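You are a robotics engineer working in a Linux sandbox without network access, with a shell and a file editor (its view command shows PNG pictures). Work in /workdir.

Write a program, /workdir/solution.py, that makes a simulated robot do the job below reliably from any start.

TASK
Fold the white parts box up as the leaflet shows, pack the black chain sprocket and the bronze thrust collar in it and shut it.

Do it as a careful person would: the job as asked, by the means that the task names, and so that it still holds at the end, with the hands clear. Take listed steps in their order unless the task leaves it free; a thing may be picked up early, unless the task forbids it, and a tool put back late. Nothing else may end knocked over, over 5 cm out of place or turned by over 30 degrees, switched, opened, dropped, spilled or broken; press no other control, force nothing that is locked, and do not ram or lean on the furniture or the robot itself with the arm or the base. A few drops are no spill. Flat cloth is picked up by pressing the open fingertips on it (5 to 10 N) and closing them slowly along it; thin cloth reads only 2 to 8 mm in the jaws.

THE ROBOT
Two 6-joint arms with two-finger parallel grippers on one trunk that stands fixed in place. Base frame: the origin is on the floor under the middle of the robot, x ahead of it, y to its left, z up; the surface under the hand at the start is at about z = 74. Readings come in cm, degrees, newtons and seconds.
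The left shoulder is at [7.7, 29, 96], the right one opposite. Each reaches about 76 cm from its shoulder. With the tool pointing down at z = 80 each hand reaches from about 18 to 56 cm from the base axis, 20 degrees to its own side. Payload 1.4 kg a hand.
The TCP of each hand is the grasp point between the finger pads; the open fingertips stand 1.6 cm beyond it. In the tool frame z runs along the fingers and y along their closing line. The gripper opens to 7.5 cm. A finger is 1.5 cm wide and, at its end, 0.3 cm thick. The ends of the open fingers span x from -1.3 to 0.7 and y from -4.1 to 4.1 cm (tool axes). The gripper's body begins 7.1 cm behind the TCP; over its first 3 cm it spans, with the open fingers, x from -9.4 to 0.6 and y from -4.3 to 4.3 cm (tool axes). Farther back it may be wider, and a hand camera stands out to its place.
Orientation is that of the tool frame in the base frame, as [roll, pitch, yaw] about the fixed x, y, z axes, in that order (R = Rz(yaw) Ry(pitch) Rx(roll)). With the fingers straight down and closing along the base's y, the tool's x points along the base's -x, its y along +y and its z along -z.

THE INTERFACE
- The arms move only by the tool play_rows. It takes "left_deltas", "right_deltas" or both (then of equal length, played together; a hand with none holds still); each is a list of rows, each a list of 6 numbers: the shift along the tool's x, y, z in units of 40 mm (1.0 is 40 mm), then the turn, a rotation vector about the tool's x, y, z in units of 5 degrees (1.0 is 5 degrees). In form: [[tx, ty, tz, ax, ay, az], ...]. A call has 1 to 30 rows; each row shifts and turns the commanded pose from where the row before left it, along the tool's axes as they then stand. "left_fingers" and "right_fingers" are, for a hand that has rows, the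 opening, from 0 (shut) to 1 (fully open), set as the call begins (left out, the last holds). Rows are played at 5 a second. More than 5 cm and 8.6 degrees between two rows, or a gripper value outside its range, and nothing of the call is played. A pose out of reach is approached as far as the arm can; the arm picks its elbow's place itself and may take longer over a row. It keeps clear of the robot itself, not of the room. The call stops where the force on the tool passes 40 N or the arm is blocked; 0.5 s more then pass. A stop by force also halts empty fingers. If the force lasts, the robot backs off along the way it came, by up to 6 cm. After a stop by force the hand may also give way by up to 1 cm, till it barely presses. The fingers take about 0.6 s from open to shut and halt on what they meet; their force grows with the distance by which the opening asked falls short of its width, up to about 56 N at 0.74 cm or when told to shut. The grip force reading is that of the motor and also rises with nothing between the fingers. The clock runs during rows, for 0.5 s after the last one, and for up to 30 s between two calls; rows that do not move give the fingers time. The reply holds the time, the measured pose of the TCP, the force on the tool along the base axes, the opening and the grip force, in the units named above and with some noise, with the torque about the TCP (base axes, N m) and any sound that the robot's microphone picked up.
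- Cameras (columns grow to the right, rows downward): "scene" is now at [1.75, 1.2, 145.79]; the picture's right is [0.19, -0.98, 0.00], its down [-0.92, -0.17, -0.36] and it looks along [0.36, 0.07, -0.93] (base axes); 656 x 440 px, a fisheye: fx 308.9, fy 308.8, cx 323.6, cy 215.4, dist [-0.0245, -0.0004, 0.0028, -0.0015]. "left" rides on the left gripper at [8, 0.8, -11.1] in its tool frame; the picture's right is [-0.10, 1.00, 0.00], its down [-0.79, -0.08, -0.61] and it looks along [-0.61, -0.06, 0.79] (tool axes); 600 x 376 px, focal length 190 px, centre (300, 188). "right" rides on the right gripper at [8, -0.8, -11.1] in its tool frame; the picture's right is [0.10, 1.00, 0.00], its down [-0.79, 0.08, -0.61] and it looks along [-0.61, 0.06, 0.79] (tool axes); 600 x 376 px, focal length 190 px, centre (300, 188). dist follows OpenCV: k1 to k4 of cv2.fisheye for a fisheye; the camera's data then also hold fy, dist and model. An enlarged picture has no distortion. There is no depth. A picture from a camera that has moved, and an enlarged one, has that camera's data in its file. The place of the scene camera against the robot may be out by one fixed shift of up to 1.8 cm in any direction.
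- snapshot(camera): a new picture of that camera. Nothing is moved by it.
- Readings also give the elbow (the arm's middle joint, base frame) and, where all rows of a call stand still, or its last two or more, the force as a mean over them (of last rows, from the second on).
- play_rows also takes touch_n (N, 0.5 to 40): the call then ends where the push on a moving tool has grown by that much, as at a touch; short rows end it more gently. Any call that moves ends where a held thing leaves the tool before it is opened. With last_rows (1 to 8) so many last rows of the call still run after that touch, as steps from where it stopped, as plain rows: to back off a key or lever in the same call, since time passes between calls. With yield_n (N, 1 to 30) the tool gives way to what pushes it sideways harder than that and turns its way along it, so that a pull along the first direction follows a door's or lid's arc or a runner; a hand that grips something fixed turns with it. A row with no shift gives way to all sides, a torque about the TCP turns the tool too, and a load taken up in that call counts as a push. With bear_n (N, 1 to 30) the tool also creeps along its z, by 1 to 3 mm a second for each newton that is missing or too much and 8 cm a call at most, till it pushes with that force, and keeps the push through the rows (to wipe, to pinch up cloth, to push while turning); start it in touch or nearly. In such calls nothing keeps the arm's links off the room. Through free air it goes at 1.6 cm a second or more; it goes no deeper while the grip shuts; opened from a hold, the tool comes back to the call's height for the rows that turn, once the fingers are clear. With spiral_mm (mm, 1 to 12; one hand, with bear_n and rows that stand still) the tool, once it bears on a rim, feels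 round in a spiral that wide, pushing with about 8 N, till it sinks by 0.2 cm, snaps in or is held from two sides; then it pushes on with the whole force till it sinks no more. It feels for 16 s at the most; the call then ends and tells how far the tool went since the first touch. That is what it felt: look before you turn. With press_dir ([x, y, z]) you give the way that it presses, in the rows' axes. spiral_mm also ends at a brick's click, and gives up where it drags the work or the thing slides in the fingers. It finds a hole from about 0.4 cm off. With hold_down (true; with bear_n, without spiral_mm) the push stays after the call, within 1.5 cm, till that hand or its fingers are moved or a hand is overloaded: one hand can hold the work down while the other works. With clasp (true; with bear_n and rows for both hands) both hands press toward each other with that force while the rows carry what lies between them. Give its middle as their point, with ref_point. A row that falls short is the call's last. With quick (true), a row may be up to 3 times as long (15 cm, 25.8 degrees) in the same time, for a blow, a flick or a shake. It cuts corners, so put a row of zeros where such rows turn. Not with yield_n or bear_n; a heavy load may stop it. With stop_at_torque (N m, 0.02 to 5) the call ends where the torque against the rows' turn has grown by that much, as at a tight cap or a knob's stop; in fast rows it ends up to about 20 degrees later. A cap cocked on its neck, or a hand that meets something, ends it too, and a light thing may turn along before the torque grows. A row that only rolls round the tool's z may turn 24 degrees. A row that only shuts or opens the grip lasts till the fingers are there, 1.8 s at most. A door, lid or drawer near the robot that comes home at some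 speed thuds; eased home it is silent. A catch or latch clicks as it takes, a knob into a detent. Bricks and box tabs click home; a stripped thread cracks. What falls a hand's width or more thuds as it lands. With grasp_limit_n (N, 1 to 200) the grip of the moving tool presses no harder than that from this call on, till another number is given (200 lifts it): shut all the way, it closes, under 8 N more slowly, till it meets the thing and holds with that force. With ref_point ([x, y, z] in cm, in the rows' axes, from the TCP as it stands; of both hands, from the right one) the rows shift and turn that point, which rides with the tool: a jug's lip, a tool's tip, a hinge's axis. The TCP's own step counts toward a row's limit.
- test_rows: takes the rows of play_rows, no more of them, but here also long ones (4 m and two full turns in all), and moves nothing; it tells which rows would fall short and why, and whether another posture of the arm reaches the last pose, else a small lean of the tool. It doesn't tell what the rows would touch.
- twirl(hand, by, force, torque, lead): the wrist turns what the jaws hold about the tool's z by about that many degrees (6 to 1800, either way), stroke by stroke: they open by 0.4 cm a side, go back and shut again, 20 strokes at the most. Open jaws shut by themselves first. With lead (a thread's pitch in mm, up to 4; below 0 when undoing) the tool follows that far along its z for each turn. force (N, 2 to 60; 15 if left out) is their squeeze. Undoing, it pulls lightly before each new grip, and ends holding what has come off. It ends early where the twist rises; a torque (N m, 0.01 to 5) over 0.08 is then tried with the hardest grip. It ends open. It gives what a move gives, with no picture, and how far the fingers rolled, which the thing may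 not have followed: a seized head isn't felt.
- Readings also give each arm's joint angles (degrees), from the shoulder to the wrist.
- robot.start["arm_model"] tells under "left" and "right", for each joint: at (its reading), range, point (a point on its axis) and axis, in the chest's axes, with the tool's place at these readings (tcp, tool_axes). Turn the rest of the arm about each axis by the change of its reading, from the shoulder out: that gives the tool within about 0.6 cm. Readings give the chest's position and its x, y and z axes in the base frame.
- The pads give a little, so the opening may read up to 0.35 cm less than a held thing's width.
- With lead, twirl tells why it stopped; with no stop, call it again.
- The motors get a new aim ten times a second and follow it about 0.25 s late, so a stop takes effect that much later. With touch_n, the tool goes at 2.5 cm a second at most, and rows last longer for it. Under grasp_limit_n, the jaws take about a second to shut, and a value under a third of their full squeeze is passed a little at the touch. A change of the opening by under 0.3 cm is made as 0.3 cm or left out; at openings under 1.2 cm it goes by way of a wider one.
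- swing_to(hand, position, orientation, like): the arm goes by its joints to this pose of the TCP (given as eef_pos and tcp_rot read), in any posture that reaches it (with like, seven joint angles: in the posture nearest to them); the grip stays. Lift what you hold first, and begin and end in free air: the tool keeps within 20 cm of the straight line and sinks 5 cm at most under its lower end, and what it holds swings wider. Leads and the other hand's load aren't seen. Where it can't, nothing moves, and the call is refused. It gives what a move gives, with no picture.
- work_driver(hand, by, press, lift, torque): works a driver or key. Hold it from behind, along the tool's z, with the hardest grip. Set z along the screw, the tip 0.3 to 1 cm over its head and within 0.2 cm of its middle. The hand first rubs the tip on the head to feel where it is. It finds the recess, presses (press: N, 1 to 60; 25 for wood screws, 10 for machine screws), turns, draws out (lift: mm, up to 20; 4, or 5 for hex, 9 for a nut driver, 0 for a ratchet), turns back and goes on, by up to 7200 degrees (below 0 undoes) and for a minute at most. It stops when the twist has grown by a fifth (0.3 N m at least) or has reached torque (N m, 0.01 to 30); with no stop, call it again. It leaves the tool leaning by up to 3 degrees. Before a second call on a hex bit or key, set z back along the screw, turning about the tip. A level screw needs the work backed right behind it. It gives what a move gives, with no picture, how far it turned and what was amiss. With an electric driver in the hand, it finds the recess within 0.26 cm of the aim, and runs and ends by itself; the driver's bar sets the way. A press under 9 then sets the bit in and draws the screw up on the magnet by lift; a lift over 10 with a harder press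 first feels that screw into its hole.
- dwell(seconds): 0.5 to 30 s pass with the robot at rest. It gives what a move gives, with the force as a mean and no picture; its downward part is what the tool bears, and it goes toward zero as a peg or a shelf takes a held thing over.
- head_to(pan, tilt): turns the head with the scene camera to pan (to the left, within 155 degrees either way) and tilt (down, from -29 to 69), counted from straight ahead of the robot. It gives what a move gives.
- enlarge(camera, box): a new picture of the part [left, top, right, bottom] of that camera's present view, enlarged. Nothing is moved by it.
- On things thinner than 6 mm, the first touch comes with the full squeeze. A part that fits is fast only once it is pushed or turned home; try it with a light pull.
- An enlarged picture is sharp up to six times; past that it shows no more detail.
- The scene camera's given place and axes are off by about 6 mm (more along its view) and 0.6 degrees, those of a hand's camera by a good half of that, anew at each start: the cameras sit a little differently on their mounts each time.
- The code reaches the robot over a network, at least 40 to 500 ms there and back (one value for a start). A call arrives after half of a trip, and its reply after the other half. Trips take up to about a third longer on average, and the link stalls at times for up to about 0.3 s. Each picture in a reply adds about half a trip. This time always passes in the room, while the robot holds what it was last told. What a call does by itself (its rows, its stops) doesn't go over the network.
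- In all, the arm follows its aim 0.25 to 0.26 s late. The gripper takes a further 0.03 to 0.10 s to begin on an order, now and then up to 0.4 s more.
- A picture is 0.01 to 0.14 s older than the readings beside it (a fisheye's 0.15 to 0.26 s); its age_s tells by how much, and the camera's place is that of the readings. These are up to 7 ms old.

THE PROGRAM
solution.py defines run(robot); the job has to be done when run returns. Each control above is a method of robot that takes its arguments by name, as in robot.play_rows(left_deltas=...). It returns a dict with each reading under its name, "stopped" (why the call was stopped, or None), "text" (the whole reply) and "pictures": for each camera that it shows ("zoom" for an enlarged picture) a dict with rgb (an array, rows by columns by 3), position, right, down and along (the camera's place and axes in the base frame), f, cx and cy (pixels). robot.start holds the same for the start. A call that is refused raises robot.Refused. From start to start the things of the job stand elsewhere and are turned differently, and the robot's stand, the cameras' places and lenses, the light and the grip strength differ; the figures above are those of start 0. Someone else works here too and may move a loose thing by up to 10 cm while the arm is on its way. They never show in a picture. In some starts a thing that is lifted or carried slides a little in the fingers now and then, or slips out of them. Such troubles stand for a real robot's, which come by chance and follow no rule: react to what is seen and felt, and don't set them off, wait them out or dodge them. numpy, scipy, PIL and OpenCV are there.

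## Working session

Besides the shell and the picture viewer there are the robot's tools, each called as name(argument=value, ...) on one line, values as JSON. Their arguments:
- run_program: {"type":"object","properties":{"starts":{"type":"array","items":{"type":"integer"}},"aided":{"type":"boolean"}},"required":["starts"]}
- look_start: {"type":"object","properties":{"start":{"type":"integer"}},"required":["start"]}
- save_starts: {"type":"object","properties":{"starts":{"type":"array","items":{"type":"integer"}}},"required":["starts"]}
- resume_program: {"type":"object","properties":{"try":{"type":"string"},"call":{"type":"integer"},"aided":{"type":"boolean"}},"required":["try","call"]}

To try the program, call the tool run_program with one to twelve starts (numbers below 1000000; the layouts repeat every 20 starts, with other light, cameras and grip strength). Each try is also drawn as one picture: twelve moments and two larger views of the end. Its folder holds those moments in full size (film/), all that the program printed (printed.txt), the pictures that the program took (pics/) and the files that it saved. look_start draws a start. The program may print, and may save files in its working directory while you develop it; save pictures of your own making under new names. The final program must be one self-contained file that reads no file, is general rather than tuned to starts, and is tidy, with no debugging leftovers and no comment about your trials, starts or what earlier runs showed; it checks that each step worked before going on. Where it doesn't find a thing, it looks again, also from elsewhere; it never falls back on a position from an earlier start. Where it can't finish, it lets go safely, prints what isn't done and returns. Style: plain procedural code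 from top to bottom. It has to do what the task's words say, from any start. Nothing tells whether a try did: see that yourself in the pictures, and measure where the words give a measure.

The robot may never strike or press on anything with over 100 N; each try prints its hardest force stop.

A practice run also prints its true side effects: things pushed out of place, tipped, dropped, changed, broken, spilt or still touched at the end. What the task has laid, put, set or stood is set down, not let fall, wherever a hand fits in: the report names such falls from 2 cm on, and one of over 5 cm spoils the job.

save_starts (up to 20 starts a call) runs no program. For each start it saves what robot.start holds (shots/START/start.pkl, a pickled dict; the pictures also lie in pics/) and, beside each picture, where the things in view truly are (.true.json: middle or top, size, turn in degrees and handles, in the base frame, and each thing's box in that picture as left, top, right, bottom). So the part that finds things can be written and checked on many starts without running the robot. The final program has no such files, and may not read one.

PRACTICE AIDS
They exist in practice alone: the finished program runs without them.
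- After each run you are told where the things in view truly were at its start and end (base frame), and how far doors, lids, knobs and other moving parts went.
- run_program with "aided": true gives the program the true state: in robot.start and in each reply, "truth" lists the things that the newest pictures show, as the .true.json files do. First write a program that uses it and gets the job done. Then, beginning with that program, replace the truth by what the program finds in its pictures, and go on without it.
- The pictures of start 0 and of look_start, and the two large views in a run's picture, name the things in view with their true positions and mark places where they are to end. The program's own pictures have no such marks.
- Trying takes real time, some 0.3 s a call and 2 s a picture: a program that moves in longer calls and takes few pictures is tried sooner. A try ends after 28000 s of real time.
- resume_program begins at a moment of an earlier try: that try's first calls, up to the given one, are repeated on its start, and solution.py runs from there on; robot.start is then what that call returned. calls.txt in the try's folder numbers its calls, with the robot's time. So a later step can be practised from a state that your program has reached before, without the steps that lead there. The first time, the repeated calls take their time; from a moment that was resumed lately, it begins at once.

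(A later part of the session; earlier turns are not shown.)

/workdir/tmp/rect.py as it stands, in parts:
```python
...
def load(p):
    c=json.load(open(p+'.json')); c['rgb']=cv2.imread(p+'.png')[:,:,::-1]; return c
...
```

```bash
cd /workdir; wc -l src/*; cat src/l_lid.py; ls runs/042_start18 runs/042_start18/film
```

```text
  133 src/a_arm.py
  100 src/b_box.py
  163 src/c_motion.py
  284 src/d_vision.py
  135 src/e_plan.py
  137 src/f_look.py
  142 src/g_fold.py
  179 src/h_two.py
  118 src/k_pack.py
  113 src/l_lid.py
   12 src/m_steps.py
   34 src/n_main.py
 1550 total


# ---------------------------------------------------------------- shutting the lid

LIFTED = (50, 2, 88)  # the angles of the back wall, the lid and its flap as the lid is held up
PUSH_AT = 7.6  # how far from its hinge the lid is pushed
LID_PATH = ((40, 10, -55), (60, 26, -52), (75, 37, -46), (92, 47, -40), (92, 53, -38))  # back, lid, tool's lean


def lid_end():
    return on_panel("lid", [0, 27.49, 0], {})[0]


def tilted(way, point, lean):
    """A pose of the hand at the lid, which also leans towards the robot to spare its wrist."""
    return point + 1.2 * pointing(way.heading)[:, 0], leaning(way, lean) @ spin(1, -0.2 - 0.007 * abs(lean))


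def by_flap(way, back, lid, flap, radius=2.6):
    """The pose with the fingers along the lid's flap."""
    point = on_panel("flap", [0, 27.49 + radius, 0], {"back": back, "lid": lid, "flap": flap})[0]
    return tilted(way, point, back + lid + flap - 90)


def under_lid(way, end, depth):
    """The pose with the shut fingers that far in under the lid's end."""
    lean = LID_PATH[0][2]
    point, inward = end + 1.8 * slope(way, lean), slope(way, lean - 90)
    return tilted(way, point + inward * min(depth, (point[2] - 1.1) / -inward[2]), lean)


def on_lid(way, back, lid, lean):
    """The pose with the shut fingertips on the lid's outer face."""
    point = on_panel("lid", [0, 13.14 + PUSH_AT, -HALF_CARD - 0.15], {"back": back, "lid": lid})[0]
    return tilted(way, point, lean)


def at_front(way, v, height):
    """The pose of the hand that holds the front wall down: the backs of its fingers lie nearly level."""
    return [0, v, height] - 1.2 * pointing(way.heading)[:, 0], pointing(way.holder_heading, 38, way.holder_heading + 180)


def ways_to_shut():
    ways = []
    for arm, heading, turn in product(S.arms.values(), (0, 180), (0, 20)):
        way = SimpleNamespace(arm=arm, name="lid", heading=heading, out=np.array([0, 1.0, 0]),
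                              holder_heading=90 + turn * np.cos(np.radians(heading + 180)))
        way.ready = tilted(way, [0, 20, 16], 0)
        poses = [way.ready, by_flap(way, 0, 0, 98), by_flap(way, *LIFTED)]
        poses += [under_lid(way, np.array([0, 26, 8]), depth) for depth in (-2, 6)]
        poses += [on_lid(way, *state) for state in LID_PATH[::2]] + [on_lid(way, 90, 76, -38), on_lid(way, 90, 90, -25)]
        holder = [at_front(way, -8, 9)] + [at_front(way, -6.7, 5.6)] * 7 + [at_front(way, -6.5, 7), at_front(way, -12, 9)]
        way.poses = [(arm, poses, 2), (other(arm), holder, 0)]
        ways.append(way)
    return ways


def lift_lid(way):
    """Lifts the lid by its flap until it stays well clear of the table."""
    arm = way.arm
    for _ in range(3):
        if lid_end()[2] > 5:
            return
        start = np.array([angle(name) for name in ("back", "lid", "flap")])
        rest = np.array([24, 0, start[2]])
        S.doubt, S.safe_height = {"back": (0, 45)}, 16
        move(arm, [by_flap(way, *start, radius) for radius in (7, 2.6)], opening=4)
        move(arm, [by_flap(way, *start)], opening=0, rows=4, grasp_limit_n=30)
        move(arm, [by_flap(way, *x) for x in np.linspace(start, LIFTED, 8)], speed=10)
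        move(arm, [by_flap(way, *LIFTED)], rows=HOLD_ROWS)
        zoom()
        move(arm, [by_flap(way, *x) for x in np.linspace(LIFTED, rest, 4)], speed=10)
        move(arm, [by_flap(way, *rest)], opening=4, rows=2)
        move(arm, [by_flap(way, *rest, 7), way.ready])
        expect("back", rest[0])
        look(arm)
    raise Failed("the lid won't stay up")


def shut_lid(ways):
    """Pushes the back wall up and the lid over; the other hand holds the box down and then tucks the flap in."""
    way = arrive(ways)
    arm, holder = way.arm, other(way.arm)
    travel(holder, *at_front(way, -8, 9), 0, alone=False)
    touch_down(holder, at_front(way, -6.7, 5.6), 12)
    loosen(POSE, [0.3, 0.3, 0.02])
    look(arm)
    zoom()
    lift_lid(way)
    checkpoint('lifted')
    S.doubt = {"back": (0, 92), "lid": (0, 92)}
    point, R = under_lid(way, lid_end(), -2)
    move(arm, [(np.r_[point[:2], 16], R), (point, R), under_lid(way, lid_end(), 6)], opening=0)
    for state in LID_PATH:
        move(arm, [on_lid(way, *state)], speed=6)
    zoom()
    move(holder, [at_front(way, -6.7, 6.6)], force=[0, 0, 0], rows=2)
    move(holder, [at_front(way, -9.5, 7)])
    move(arm, [on_lid(way, 90, 65, -38)], speed=3)
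    zoom()
    move(holder, [at_front(way, -6.5, 7)], speed=3)
    zoom()
    move(arm, [on_lid(way, 90, 76, -38)], speed=1.5)
    zoom()
    move(holder, [at_front(way, -9, 7.5), at_front(way, -12, 9)])
    move(arm, [on_lid(way, 90, 86, -25)], speed=2)
    move(arm, [on_lid(way, 90, 90, -25)], speed=2, force=[0, 0, -15], rows=30)
    zoom()
    checkpoint('pressed')
    move(arm, [on_lid(way, 90, 85, -25)], speed=2, force=[0, 0, 0], rows=6)
    move(arm, [on_lid(way, 90, 70, -25)], speed=3, rows=6)
    move(arm, [on_lid(way, 90, 50, -25)], speed=3, rows=6)
    zoom()
runs/042_start18:
calls.txt
ck_12.pkl
ck_lifted.pkl
film
film.png
log.pkl
pics
printed.txt
solution.py
trace.txt

runs/042_start18/film:
00_551s.png
01_581s.png
02_612s.png
03_681s.png
04_717s.png
05_756s.png
06_797s.png
07_841s.png
08_888s.png
09_986s.png
10_1020s.png
11_1049s.png
```

View /workdir/tmp/a.png

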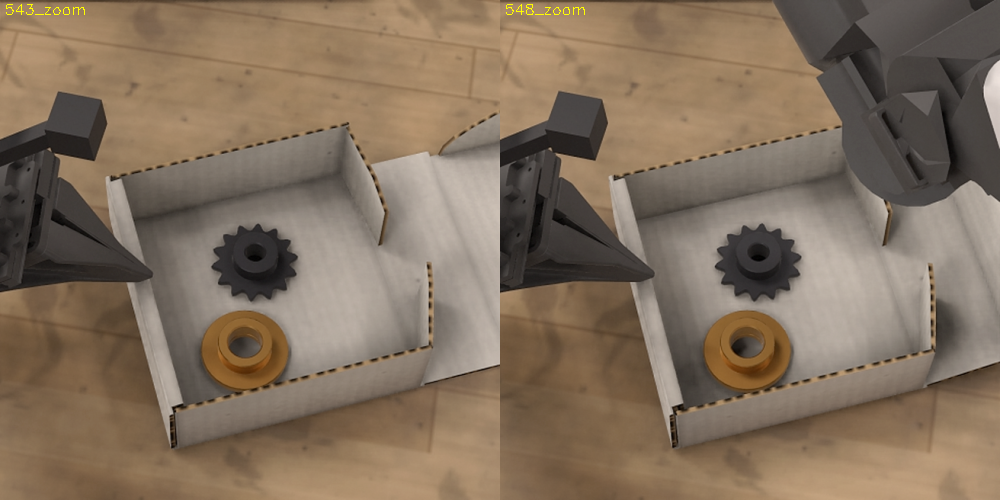

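View /workdir/runs/042_start18/film.png

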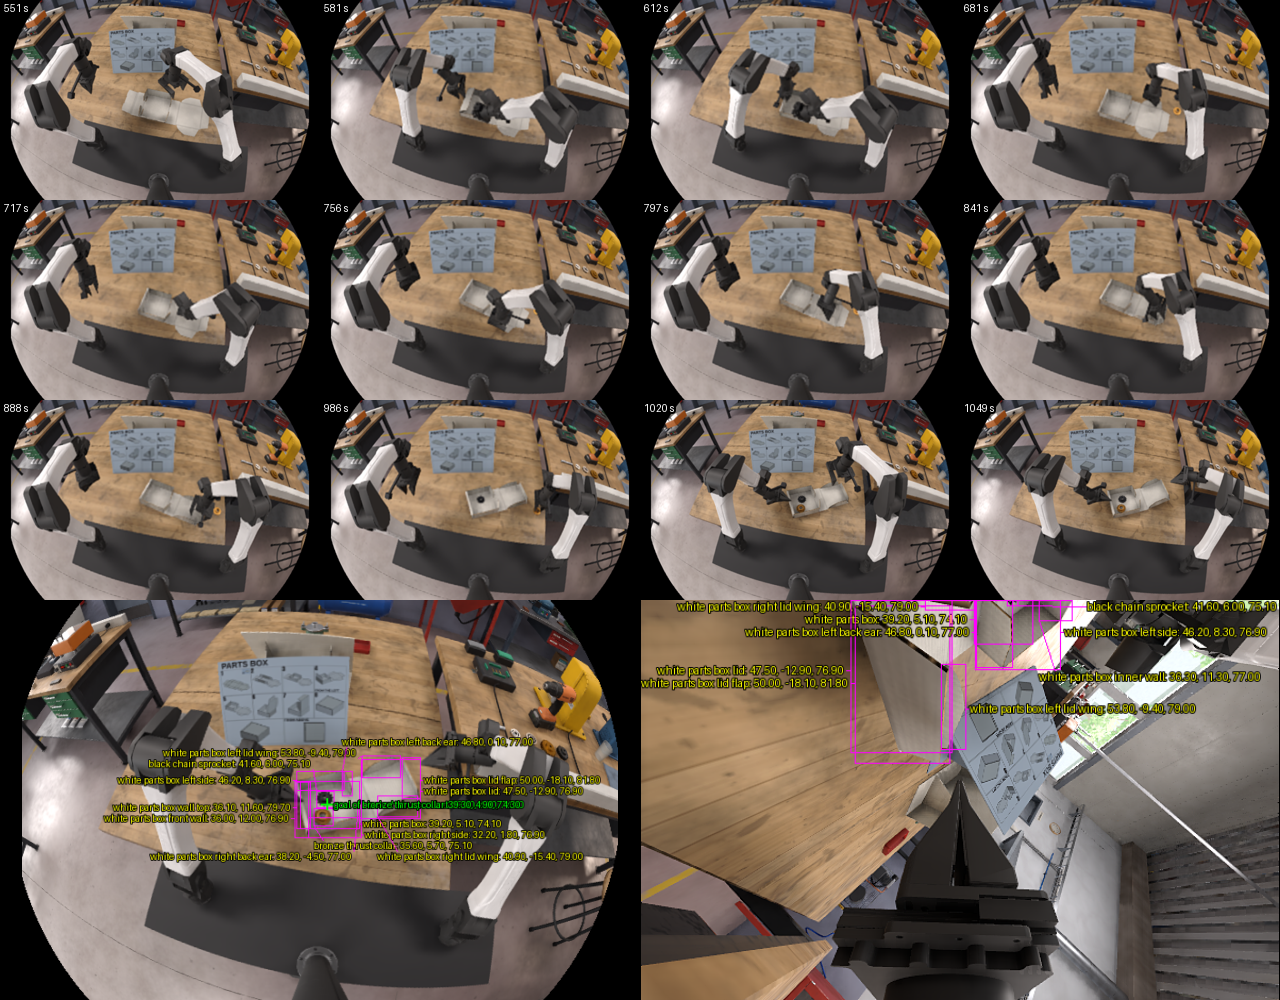

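```bash
cd /workdir; cat src/a_arm.py src/b_box.py src/c_motion.py src/e_plan.py
```

```text
"""Folds the white parts box, packs the sprocket and the collar in it and shuts it.

Lengths are in cm. The box frame has its origin on the table under the middle of the
box's floor, u across the box, v towards the lid and w up.
"""
from itertools import product
from types import SimpleNamespace

import cv2
import numpy as np
from scipy.ndimage import map_coordinates
from scipy.spatial.transform import Rotation

TABLE = 74.0
HANDS = ("left", "right")
S = SimpleNamespace()  # the robot, its arms and the estimate of the scene


class Failed(Exception):
    """A step that can't be finished."""


# ---------------------------------------------------------------- arm geometry

JOINTS = [0, 1, 3, 4, 5, 6]  # the real joints among the seven that are read
OPEN = 7.5


def spin(axis, angle):
    """Rotation about x, y or z (0, 1, 2) by an angle or an array of angles."""
    R = np.zeros(np.shape(angle) + (3, 3))
    i, j = (axis + 1) % 3, (axis + 2) % 3
    R[..., axis, axis] = 1
    R[..., i, i] = R[..., j, j] = np.cos(angle)
    R[..., j, i] = np.sin(angle)
    R[..., i, j] = -np.sin(angle)
    return R


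def matrix(vector):
    return Rotation.from_rotvec(vector).as_matrix()


def rotvec(R):
    return Rotation.from_matrix(R).as_rotvec()


def norm(vectors):
    return np.linalg.norm(vectors, axis=-1)


def make_arm(start, hand):
    """Link lengths and joint ranges from the robot's own arm model."""
    model = start["arm_model"][hand]
    point, axis = np.array(model["point"])[JOINTS], np.array(model["axis"])[JOINTS]
    at = np.radians(model["at"])[JOINTS]
    wrist = point[5] + (point[4] - point[5]) @ axis[5] * axis[5]
    fore = point[3] - point[2]
    return SimpleNamespace(
        hand=hand,
        loaded=False,
        sign=axis[0, 2],
        base=np.r_[point[0, :2], point[1, 2]] + np.round(start["chest position"], 1),
        links=np.array([norm((point[1] - point[0])[:2]), norm(point[2] - point[1]),
                        norm(fore), norm(wrist - point[3])]),
        bend=at[1] + at[2] - np.arctan2(norm(fore[:2]), fore[2]),
        wrist=np.array(model["tool_axes"]) @ (wrist - model["tcp"]),
        limits=np.radians(model["range"])[JOINTS])


def forward(arm, q):
    """The joints' points and axes, the TCP and the tool's axes for joint angles q (..., 6)."""
    q1, q2, q3, q4, q5, q6 = np.moveaxis(q, -1, 0)
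    plane = spin(2, arm.sign * q1)
    points = [arm.base + 0 * plane[..., 0]]
    for length, pitch in zip(arm.links, (np.pi / 2, q2, q2 + q3 - arm.bend, q2 + q3 + q4)):
        points.append(points[-1] + length * (plane @ spin(1, pitch))[..., 2])
    pitched = plane @ spin(1, q2 + q3 + q4)
    R = pitched @ spin(0, arm.sign * (q5 - np.pi / 2)) @ spin(2, arm.sign * q6)
    axes = [arm.sign * plane[..., 2], plane[..., 1], plane[..., 1], plane[..., 1],
            arm.sign * pitched[..., 0], arm.sign * R[..., 2]]
    return np.stack(points + points[-1:], -2), np.stack(axes, -2), points[-1] - R @ arm.wrist, R


def inverse(arm, p, R):
    """Joint angles for TCP poses, without regard to the joints' ranges."""
    shoulder, upper, fore, drop = arm.links
    W = p + R @ arm.wrist - arm.base
    azimuth = np.arctan2(W[..., 1], W[..., 0])
    M = spin(2, -azimuth) @ R
    pitch = np.arctan2(M[..., 0, 2], M[..., 2, 2]) % (2 * np.pi)
    r = norm(W[..., :2]) - shoulder - drop * np.sin(pitch)
    z = W[..., 2] - drop * np.cos(pitch)
    elbow = np.arccos(np.clip((r * r + z * z - upper ** 2 - fore ** 2) / (2 * upper * fore), -1, 1))
    q2 = np.arctan2(r, z) - np.arctan2(fore * np.sin(elbow), upper + fore * np.cos(elbow))
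    q3 = elbow + arm.bend
    return np.stack([arm.sign * azimuth, q2, q3, pitch - q2 - q3,
                     np.pi / 2 - arm.sign * np.arcsin(M[..., 1, 2]),
                     arm.sign * np.arctan2(M[..., 1, 0], M[..., 1, 1])], -1)


def slack(arm, q):
    """How far (degrees) the joints are from their stops and the elbow from being stretched."""
    room = np.minimum(q - arm.limits[:, 0], arm.limits[:, 1] - q).min(-1)
    return np.degrees(np.minimum(room, q[..., 2] - arm.bend - 0.25))


def sag(arm, q):
    """By how much the links hang off the motors' angles under their weight."""
    points, axes, p, R = forward(arm, q)
    tool = p + R @ [-4.4, 0, -10]
    loads = np.stack([tool, points[..., 3, :], tool, tool, tool, tool], -2)
    torque = (np.cross(loads - points, [0, 0, -0.01]) * axes).sum(-1)
    return np.radians([0, 3, 0, 8.5, 6, 0]) * torque


def balls(arm, q, opening):
    """Spheres (x, y, z, radius) that fill out the gripper, the wrist and the arm."""
    finger = [(0.05, 0.12, 1.2, 0.45), (0.1, 0.3, -1, 0.6), (-2, 0.3, -1, 0.6), (-0.2, 0.6, -3.5, 0.9),
              (-2.2, 0.6, -3.5, 0.9), (-4.2, 0.6, -3.5, 0.9), (-0.5, 1.2, -6, 1.2), (-3.2, 1.2, -6, 1.2),
              (-5.8, 1.2, -6, 1.2), (-8.4, 1.2, -6.4, 1.2)]
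    tool = [(x, side * (opening / 2 + y), z, r) for x, y, z, r in finger for side in (1, -1)]
    tool += [(x, y, -8.6, 1.5) for x in (-8.2, -5.7, -3.2, -0.7) for y in (-3.4, 0, 3.4)]
    tool += [(-4.4, 0, z, 3.2) for z in (-11, -14, -17)]
    tool = np.array(tool + [(8.7, 0, -12, 1.8), (1.5, 0, -12.3, 0.6), (4.5, 0, -12.3, 0.6)])
    points, axes, p, R = forward(arm, q)
    shoulder, elbow, knuckle, wrist = np.moveaxis(points[..., 1:5, :], -2, 0)
    centres = [wrist - 2.4 * arm.sign * axes[..., 4, :], (wrist + knuckle) / 2]
    centres += [elbow + (knuckle - elbow) * t for t in np.linspace(0, 1, 7)]
    centres += [shoulder + (elbow - shoulder) * t for t in (0.3, 0.5, 0.7, 0.85)]
    centres = np.concatenate([p[..., None, :] + tool[:, :3] @ np.swapaxes(R, -1, -2),
                              np.stack(centres, -2)], -2)
    return centres, np.r_[tool[:, 3], 3.0, 3.0, [3.5] * 11]


# ---------------------------------------------------------------- the blank

HALF_CARD = 0.15


def mirrored(half):
    return half + [(-u, v) for u, v in reversed(half)]


def make_panels():
    """Each panel: its parent, a point on its crease, the way it lies from there, its outline."""
    panels = {
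        "floor": (None, (0, 0), (0, 1), mirrored([(7.65, -7.65), (7.65, 7.65)])),
        "front": ("floor", (0, -7.65), (0, -1), mirrored([(7.82, -13.19), (7.82, -7.65)])),
        "top": ("front", (0, -13.19), (0, -1), mirrored([(7.45, -13.84), (7.45, -13.19)])),
        "inner": ("top", (0, -13.84), (0, -1), mirrored([(7.1, -19.2), (7.42, -13.84)])),
        "back": ("floor", (0, 7.65), (0, 1), mirrored([(7.66, 7.65), (7.66, 13.14)])),
        "lid": ("back", (0, 13.14), (0, 1), mirrored([(7.25, 13.14), (7.25, 27.49)])),
        "flap": ("lid", (0, 27.49), (0, 1), mirrored([(6.76, 27.49), (5.56, 32.2)]))}
    side = [(7.65, -7.35), (13.17, -7.35), (13.17, 7.35), (7.65, 7.35)]
    ear = [(8.0, 7.35), (12.98, 7.35), (12.98, 11.33), (11.98, 13.35), (8.0, 13.35)]
    wing = [(7.22, 13.84), (8.14, 14.04), (9.23, 14.77), (10.57, 16.43), (11.9, 19.0), (11.9, 25.05),
            (7.22, 26.89)]
    for s in (-1, 1):
        panels["side", s] = ("floor", (s * 7.65, 0), (s, 0), np.array(side)[::s] * (s, 1))
        panels["wing", s] = ("lid", (s * 7.22, 0), (s, 0), np.array(wing)[::s] * (s, 1))
        for t in (-1, 1):
            panels["ear", s, t] = (("side", s), (0, t * 7.35), (0, t), np.array(ear)[::s * t] * (s, t))
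    return panels


PANELS = make_panels()
NAMES = list(PANELS)


def lineage(name):
    return [] if name is None else [name] + lineage(PANELS[name][0])


MOVES = np.array([[crease in lineage(name) for crease in NAMES] for name in NAMES])


def list_edges(step=0.5):
    """Points along the floor's slots, both rims of all cut edges and the creases; their normals and panels."""
    points, normals = [], []
    for s in (-1, 1):
        points += [(s * u, -7 - 0.24 * t, HALF_CARD) for u in np.arange(2.8, 5.7, step) for t in (-1, 1)]
        normals += [(0, t, 0) for _ in np.arange(2.8, 5.7, step) for t in (-1, 1)]
        points += [(s * 4.2 - 1.8 * t, -7, HALF_CARD) for t in (-1, 1)] * 4
        normals += [(t, 0, 0) for t in (-1, 1)] * 4
    owners = [0] * len(points)
    for k, (name, (_, _, _, outline)) in enumerate(PANELS.items()):
        creases = [PANELS[other][1:3] for other in NAMES[1:] if name in (other, PANELS[other][0])]
        for a, b in zip(np.array(outline), np.roll(outline, -1, axis=0)):
            length = norm(b - a)
            folded = any(max(abs((a - at) @ out), abs((b - at) @ out)) < 0.1 for at, out in creases)
            count = int(length / step / (1 + 0.5 * folded)) * (length > 1)
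            for t in (np.arange(count) + 0.8) / (count + 0.6):
                u, v = a + (b - a) * t
                tab = name == "inner" and v < -19.19 and 2.2 < abs(u) < 6.1
                if not tab or 2.8 < abs(u) < 5.5:
                    for w in (0,) if folded else (HALF_CARD, -HALF_CARD):
                        points.append((u, v - 0.3 * tab, w))
                        normals.append(((b - a)[1] / length, (a - b)[0] / length, 0))
                        owners.append(k)
    return np.array(points), np.array(normals), np.array(owners)


EDGE, EDGE_OUT, EDGE_PANEL = list_edges()
EDGE_FOLDED = EDGE[:, 2] == 0

# The estimate: the box's x, y and yaw, its creases' angles, each arm's joint offsets and camera
# mount, the scene camera's mount, and the play of the joints in the newest picture.
POSE = slice(0, 3)
CREASES = slice(3, 17)
MOUNT = {"left": slice(17, 29), "right": slice(29, 41), "scene": slice(41, 47)}
PLAY = slice(47, 53)
SLOT = {name: 2 + k for k, name in enumerate(NAMES)}


def angle(name):
    return np.degrees(S.x[SLOT[name]])


def panel_frames(x):
    """For each panel, the rotation and shift from the flat blank to the room, and its crease."""
    turns, shifts = [spin(2, x[2])], [np.array([x[0], x[1], TABLE + HALF_CARD])]
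    axes, pivots = [np.array([0, 0, 1.0])], [shifts[0]]
    for name in NAMES[1:]:
        parent, at, out, _ = PANELS[name]
        R, t = turns[NAMES.index(parent)], shifts[NAMES.index(parent)]
        at, axis = np.array([*at, 0]), np.array([out[1], -out[0], 0.0])
        fold = spin(int(out[0] != 0), x[SLOT[name]] * axis.sum())
        turns.append(R @ fold)
        shifts.append(t + R @ (at - fold @ at))
        axes.append(R @ axis)
        pivots.append(t + R @ at)
    return np.array(turns), np.array(shifts), np.array(axes), np.array(pivots)


# ---------------------------------------------------------------- moving the arms

LAG_UP = np.radians([0.42, 1.12, 0.85, 1.25, 1.1, 0.9])  # how far friction makes the joints trail
LAG_DOWN = np.radians([0.45, 1.45, 1.05, 1.3, 1.1, 1.0])
BACKLASH = np.array([0.42, 0.08, 0.04, 0.03, 0.13, 0.07])  # the links trail by this share of it again
STIFFNESS = np.array([70, 80, 80, 10, 10, 10]) * 100.0  # N cm per radian
DOWN = np.diag([-1.0, 1, -1])
TIP = np.array([0.05, 0, 1.6])  # between the fingertips, in the tool frame


def other(arm):
    return S.arms[HANDS[arm.hand == "left"]]


def read(reply):
    """Takes in the readings of a reply."""
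    for hand, arm in S.arms.items():
        R = Rotation.from_euler("xyz", reply[hand + "_tcp_rot"], degrees=True).as_matrix()
        arm.q = inverse(arm, np.array(reply[hand + "_eef_pos"]), R)
        arm.opening, arm.felt = reply[hand + "_opening"], np.array(reply[hand + "_force"])
        if reply["stopped"]:
            arm.sent, arm.adrift = arm.q, True
    return reply


def to_room(points, R):
    """Poses in the box frame as poses in the room."""
    turn = spin(2, S.x[2])
    return np.array(points, float) @ turn.T + [S.x[0], S.x[1], TABLE], turn @ R


def to_box(point, R):
    turn = spin(2, S.x[2])
    return (point - [S.x[0], S.x[1], TABLE]) @ turn, turn.T @ R


def aims_for(arm, points, R, at=TIP):
    """The joint readings at which the tool's point `at` truly is at these poses in the room."""
    q = inverse(arm, points - R @ at, R)
    return q - S.x[MOUNT[arm.hand]][:6] - sag(arm, q)


def pose_at(arm, aim, at=TIP):
    _, _, p, R = forward(arm, link_angles(arm, aim, 0, S.x))
    return p + R @ at, R


def where(arm, at=TIP):
    """Where a point of the tool is now, in the box frame."""
    _, _, p, R = forward(arm, link_angles(arm, arm.q, arm.sent - arm.q, S.x))
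    return (p + R @ at - [S.x[0], S.x[1], TABLE]) @ spin(2, S.x[2])


def straight(start, poses, speed, turn_speed):
    """A pose for each row along straight lines from start through these poses."""
    points, turns = [], []
    for (p0, R0), (p1, R1) in zip([start] + poses, poses):
        turn = rotvec(R0.T @ R1)
        count = int(max(norm(p1 - p0) / speed, np.degrees(norm(turn)) / turn_speed) * 5) + 1
        shares = np.arange(1, count + 1)[:, None] / count
        points.append(p0 + (p1 - p0) * shares)
        turns.append(R0 @ matrix(turn * shares))
    return np.concatenate(points), np.concatenate(turns)


def play(arm, aims, opening=None, force=None, at=TIP, **options):
    """Runs the joints through these aims, leading them by their lag and by the force to be given."""
    if slack(arm, np.array(aims)).min() < -2:
        raise Failed(f"a pose is out of the {arm.hand} arm's reach")
    start_force = arm.force
    arm.force = start_force if force is None else spin(2, S.x[2]) @ force
    rows, (_, _, p0, R0) = [], forward(arm, arm.sent)
    for k, aim in enumerate(aims):
        points, axes, p, R = forward(arm, aim)
        push = start_force + (arm.force - start_force) * (k + 1) / len(aims)
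        give = np.cross(axes, p + R @ at - points) @ push / STIFFNESS
        arm.lag = np.clip(arm.lag + 12 * (aim - arm.aim), -LAG_DOWN, LAG_UP)
        arm.aim, arm.sent = aim, np.clip(aim + arm.lag * (1 + BACKLASH) + give, *arm.limits.T)
        for p1, R1 in zip(*straight((p0, R0), [forward(arm, arm.sent)[2:]], 24, 42)):
            rows.append(np.r_[(p1 - p0) @ R0 / 4, np.degrees(rotvec(R0.T @ R1)) / 5].tolist())
            p0, R0 = p1, R1
    if opening is not None:
        options = {arm.hand + "_fingers": float(np.clip(opening / OPEN, 0, 1)), "grasp_limit_n": 200, **options}
    for k in range(0, len(rows), 30):
        reply = read(S.robot.play_rows(**{arm.hand + "_deltas": rows[k:k + 30]}, **options))
        S.heard += reply["text"]
        if reply["stopped"] or "out of reach" in reply["text"]:
            arm.sent = arm.q
            arrived = norm(pose_at(arm, arm.q)[0] - pose_at(arm, arm.aim)[0]) < 1.6
            if arrived and "blocked" in str(reply["stopped"]) and norm(start_force) + norm(arm.force) > 3:
                return  # a pressing hand counts as blocked
            arm.aim, arm.force = arm.q, np.zeros(3)
            raise Failed(f"the {arm.hand} hand stopped short: {reply['stopped'] or 'out of reach'}")


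def move(arm, poses, at=TIP, speed=8, turn_speed=30, rows=0, **options):
    """Takes the tool's point `at` through poses of the box frame, in at least so many rows."""
    way = straight(pose_at(arm, arm.aim, at), [to_room(*pose) for pose in poses], speed, turn_speed)
    aims = list(aims_for(arm, *way, at))
    play(arm, aims + aims[-1:] * max(1, int(rows) - len(aims)), at=at, **options)


def swing(arm, aim):
    """Goes there by the robot's own means, which also sets the commanded pose anew."""
    _, _, p, R = forward(arm, aim)
    read(S.robot.swing_to(hand=arm.hand, position=p.tolist(), like=np.insert(np.degrees(aim), 2, 0).tolist(),
                          orientation=Rotation.from_matrix(R).as_euler("xyz", degrees=True).tolist()))
    arm.sent, arm.aim, arm.force, arm.adrift = aim, arm.q, np.zeros(3), False
    arm.lag = np.clip(aim - arm.q, -LAG_DOWN, LAG_UP)


def glide(arm, aim, **options):
    """Goes there through free air, all joints turning evenly."""
    distance = norm(forward(arm, aim)[2] - forward(arm, arm.aim)[2])
    count = int(max(distance / 4, np.degrees(abs(aim - arm.aim).max()) / 7)) + 1
    play(arm, list(np.linspace(arm.aim, aim, count + 1)[1:]) + [aim], force=np.zeros(3), **options)


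def pointing(heading, lean=0, towards=0):
    """The tool pointing down, its camera towards heading, its top leaning that way (degrees)."""
    axis = spin(2, np.radians(towards))[:, 1]
    return matrix(axis * np.radians(lean)) @ spin(2, np.radians(heading + 180)) @ DOWN


def rise(arm, height):
    """Lifts the fingertips straight up to that height over the table, if they are lower."""
    point, R = pose_at(arm, arm.aim)
    if point[2] < TABLE + height - 0.5:
        aims = aims_for(arm, *straight((point, R), [(np.r_[point[:2], TABLE + height], R)], 12, 30))
        play(arm, list(np.clip(aims, *(arm.limits + [0.03, -0.03]).T)), force=np.zeros(3))


def parked(arm, wrist):
    """The joints with the hand out of the way at its own side, the last one at this angle."""
    return np.r_[inverse(arm, np.array([27, -38 * arm.sign, 99.0]), DOWN)[:5], wrist]


def park(arm):
    if norm(parked(arm, arm.aim[5]) - arm.aim) > 0.1:
        rise(arm, S.safe_height)
        glide(arm, parked(arm, arm.aim[5]))


def travel(arm, point, R, opening, alone=True):
    """Takes a hand over the box's walls to a pose above them."""
    goal = aims_for(arm, *to_room(point, R))
    if alone:
        park(other(arm))
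    elif abs(goal[5] - arm.aim[5]) > 0.5:
        glide(arm, parked(arm, goal[5]))
    if norm(pose_at(arm, goal)[0] - pose_at(arm, arm.aim)[0]) > 7 or norm(goal - arm.aim) > 0.5:
        rise(arm, S.safe_height)
    glide(arm, goal, opening=opening)
    if arm.adrift:
        swing(arm, goal)


def touch_down(arm, pose, force, **options):
    """Comes down gently on this pose and presses with that force."""
    move(arm, [(pose[0] + [0, 0, 1], pose[1])], **options)
    move(arm, [pose], speed=1.5, force=[0, 0, -force], rows=6)


# ---------------------------------------------------------------- placing the box within the arms' reach

def room_gap(points):
    """Distance from the robot's own base plate and from the leaflet."""
    plate = np.stack([points[..., 0] - 17, points[..., 2] - 86.5], -1)
    plate = norm(np.maximum(plate, 0)) + np.minimum(plate.max(-1), 0)
    along, behind, up = np.moveaxis((points - S.leaflet.foot) @ S.leaflet.axes, -1, 0)
    return np.minimum(plate, np.maximum(np.maximum(-behind, abs(along) - S.leaflet.half_width), up - 32) - 0.7)


def parts_gap(points):
    """Distance from the parts that lie on the table."""
    gaps = [norm(points - [*part.place, TABLE]) - 2.8 for part in S.parts if not part.packed]
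    return np.min(gaps + [np.full(points.shape[:-1], 99)], 0)


def blank_rims(boxes):
    """Points along the blank's edges with the box in each of these places."""
    turns, shifts = panel_frames(np.r_[0, 0, 0, S.x[3:]])[:2]
    rim = (np.einsum("nij,nj->ni", turns[EDGE_PANEL], EDGE) + shifts[EDGE_PANEL])[::8]
    return (spin(2, boxes[:, None, 2]) @ rim[..., None])[..., 0] + np.c_[boxes[:, :2], 0 * boxes[:, 0]][:, None]


def margins(way, boxes):
    """How easily (1 is enough) the arms take a way's poses with the box in each of these places."""
    turn, shift = spin(2, boxes[:, None, 2]), np.c_[boxes[:, :2], np.full(len(boxes), TABLE)][:, None]
    aims = []
    for arm, poses, _ in way.poses:
        points, R = map(np.array, zip(*poses))
        aims.append(aims_for(arm, (turn @ points[..., None])[..., 0] + shift, turn @ R))
    margin = np.min([slack(arm, q).min(1) / 4 for (arm, _, _), q in zip(way.poses, aims)], 0)
    for group in np.array_split(np.nonzero(margin > 0)[0], len(boxes) // 100 + 1):
        if not len(group):
            continue
        bodies = [balls(arm, q[group], opening) for (arm, _, opening), q in zip(way.poses, aims)]
        gaps = [(np.minimum(room_gap(centres), parts_gap(centres)) - radii).min((1, 2)) for centres, radii in bodies]
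        if len(bodies) == 2:
            (a, radii), (b, _) = bodies
            gaps.append((norm(a[:, :, :, None] - b[:, :, None]) - radii[:, None] - radii).min((1, 2, 3)) - 4.5)
        margin[group] = np.minimum(margin[group], np.min(gaps, 0))
    return margin


def blank_margins(boxes):
    """How well (1 is enough) the blank lies on the table and clear of other things in these places."""
    points = blank_rims(boxes)
    height = points[..., 2] - TABLE
    under_plate = np.where(height < 4, 5, 1) * (points[..., 0] < 25)
    gaps = np.minimum(room_gap(points + under_plate[..., None] * [1, 0, 0]), parts_gap(points) - 1.2 - 0.9 * height)
    spine = spin(2, boxes[:, None, 2])[..., :2, :2] @ np.array(mirrored([(6, -14), (6, 24)]))[..., None]
    on_table = spine[..., 0] + boxes[:, None, :2] - [S.table_edge, S.table_end]
    return np.minimum(gaps.min(1), on_table.min((1, 2)))


SLIP = 0.2  # how much farther pressing fingertips go than the blank under them


def walls_up():
    return [s for s in (-1, 1) if angle(("side", s)) > 60]


def ways_to_shift():
    """Holds for moving the box: on a side wall or, while there is none, on its floor."""
    holds = [(np.array([s * 8, 0, 3.2]), pointing(heading)) for s in walls_up() for heading in (90, 270)]
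    holds = holds or [(np.array([0, 0, 0.3]), pointing(heading)) for heading in (0, 90, 180, 270)]
    return [SimpleNamespace(arm=arm, hold=(point, R), ready=(np.r_[point[:2], 9], R),
                            poses=[(arm, [(point, R), (np.r_[point[:2], 9], R)], 6)])
            for arm in S.arms.values() for point, R in holds]


def drag(way, goal):
    """Slides the flat blank there under the open fingertips."""
    shift, press = np.r_[goal[:2] - S.x[:2], 0], 9
    touch_down(way.arm, way.hold, press)
    way.arm.force = 0.6 * press * shift / max(norm(shift), 3) - [0, 0, press]
    S.x[POSE] += (1 + SLIP) * shift
    move(way.arm, [way.hold])
    move(way.arm, [way.hold], force=[0, 0, -press], rows=2)
    move(way.arm, [(way.hold[0] + [0, 0, 0.3], way.hold[1])], force=[0, 0, 0], rows=2)
    S.x[POSE] -= SLIP * shift
    forget(POSE, [2.2, 2.2, 0.1])


def carry(way, goal):
    """Slides and turns the box there by a side wall."""
    move(way.arm, [way.hold], opening=5)
    move(way.arm, [way.hold], opening=0, rows=4, grasp_limit_n=45)
    if way.arm.opening > 1:
        raise Failed("the side wall isn't in the fingers")
    S.x[POSE] = goal
    move(way.arm, [way.hold], turn_speed=20)
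    move(way.arm, [way.hold], opening=4, rows=2)
    forget(POSE, [1.2, 1.2, 0.07])


def station(ways):
    """The best of these ways to do a step, after moving the box to where there is a good one."""
    for attempt in range(6):
        here = S.x[None, POSE]
        ease = [margins(way, here)[0] for way in ways]
        if min(max(ease), blank_margins(here)[0] + 1.5) > (1, 0.7, 0.5)[min(attempt, 2)]:
            return ways[np.argmax(ease)]
        yaws = S.x[2] + np.radians(np.arange(-48, 49, 8) if walls_up() else 0)
        boxes = np.stack(np.meshgrid(np.arange(26, 47, 1.5), np.arange(-12, 36, 3.0), yaws), -1).reshape(-1, 3)
        boxes = boxes[(blank_margins(boxes) > 0.7) & (blank_margins((boxes + here) / 2) > min(0, *blank_margins(here)))]
        holds = ways_to_shift()
        ends = boxes + (0 if walls_up() else SLIP) * (boxes - here)
        reach = np.array([np.minimum(margins(hold, ends), margins(hold, here)) for hold in holds])
        suited = reach.max(0) > 0.7
        score = 100 * suited - 0.025 * norm(boxes[:, :2] - here[:, :2]) - abs(boxes[:, 2] - here[:, 2])
        for step, weight in zip([ways] + S.next_steps, (1, 0.5, 0.5, 0.5, 0.5)):
            ease = np.max([margins(way, boxes[suited]) for way in step], 0)
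            score[suited] += weight * np.clip(ease, -10 * (step is ways), 2.5)
            suited[suited] = ease > 1.5
        hold = holds[reach[:, score.argmax()].argmax()]
        travel(hold.arm, *hold.ready, OPEN)
        look(hold.arm)
        (carry if walls_up() else drag)(hold, boxes[score.argmax()])
        move(hold.arm, [hold.ready])
        look(hold.arm)
    raise Failed("the box can't be brought within reach")


def arrive(ways):
    """The way to do a step, with its hand over its place and the box seen from there."""
    for _ in range(3):
        last = S.way if S.doubt and any(way is S.way for way in ways) else None
        S.way = way = last or station(ways)
        travel(way.arm, *way.ready, OPEN)
        look(way.arm)
        if margins(way, S.x[None, POSE])[0] > 0.45:
            return way
    raise Failed("the box doesn't stay within reach")
```

```bash
cd /workdir; cat runs/042_start18/printed.txt | tail -30; tail -5 runs/042_start18/calls.txt; python3 -c "
from PIL import Image
a=Image.open('runs/042_start18/film/11_1049s.png'); print(a.size)
b=Image.open('runs/042_start18/film/03_681s.png')
w,h=a.size
c=Image.new('RGB',(w*2,h)); c.paste(b,(0,0)); c.paste(a,(w,0)); c.save('tmp/b.png')
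"; python3 - <<'E'
import json,glob
for s in (0,18):
    f=glob.glob(f'/workdir/shots/{s}/pics/*scene.true.json')[0]
    d=json.load(open(f))
    print(s,[ (t.get('name'),t.get('middle',t.get('top')),t.get('size')) for t in (d if isinstance(d,list) else d.get('things',d)) if 'parts box' not in t.get('name','')])
E
```

```text
FAILED the right hand stopped short: stopped in row 18 (right hand): the arm was blocked (hand on something outside); the commanded pose is now the measured one
1049 #496 end front=90 top=80 inner=99 lid=22 flap=88 s-=89 w-=90 e-+=84 s+=89 w+=92 e+-=91 e++=72 B[39.2, 5.1, 74.1],-155,0
real 1920
492 1038.6 s play_rows
493 1039.9 s play_rows
494 1042.8 s play_rows
495 1043.0 s snapshot
496 1049.3 s play_rows
(640, 400)
0 [('black chain sprocket', None, [5.4, 5.4, 1.6]), ('bronze thrust collar', None, [5.2, 5.2, 1.6])]
18 [('black chain sprocket', None, [5.4, 5.4, 1.6]), ('bronze thrust collar', None, [5.2, 5.2, 1.6])]
```

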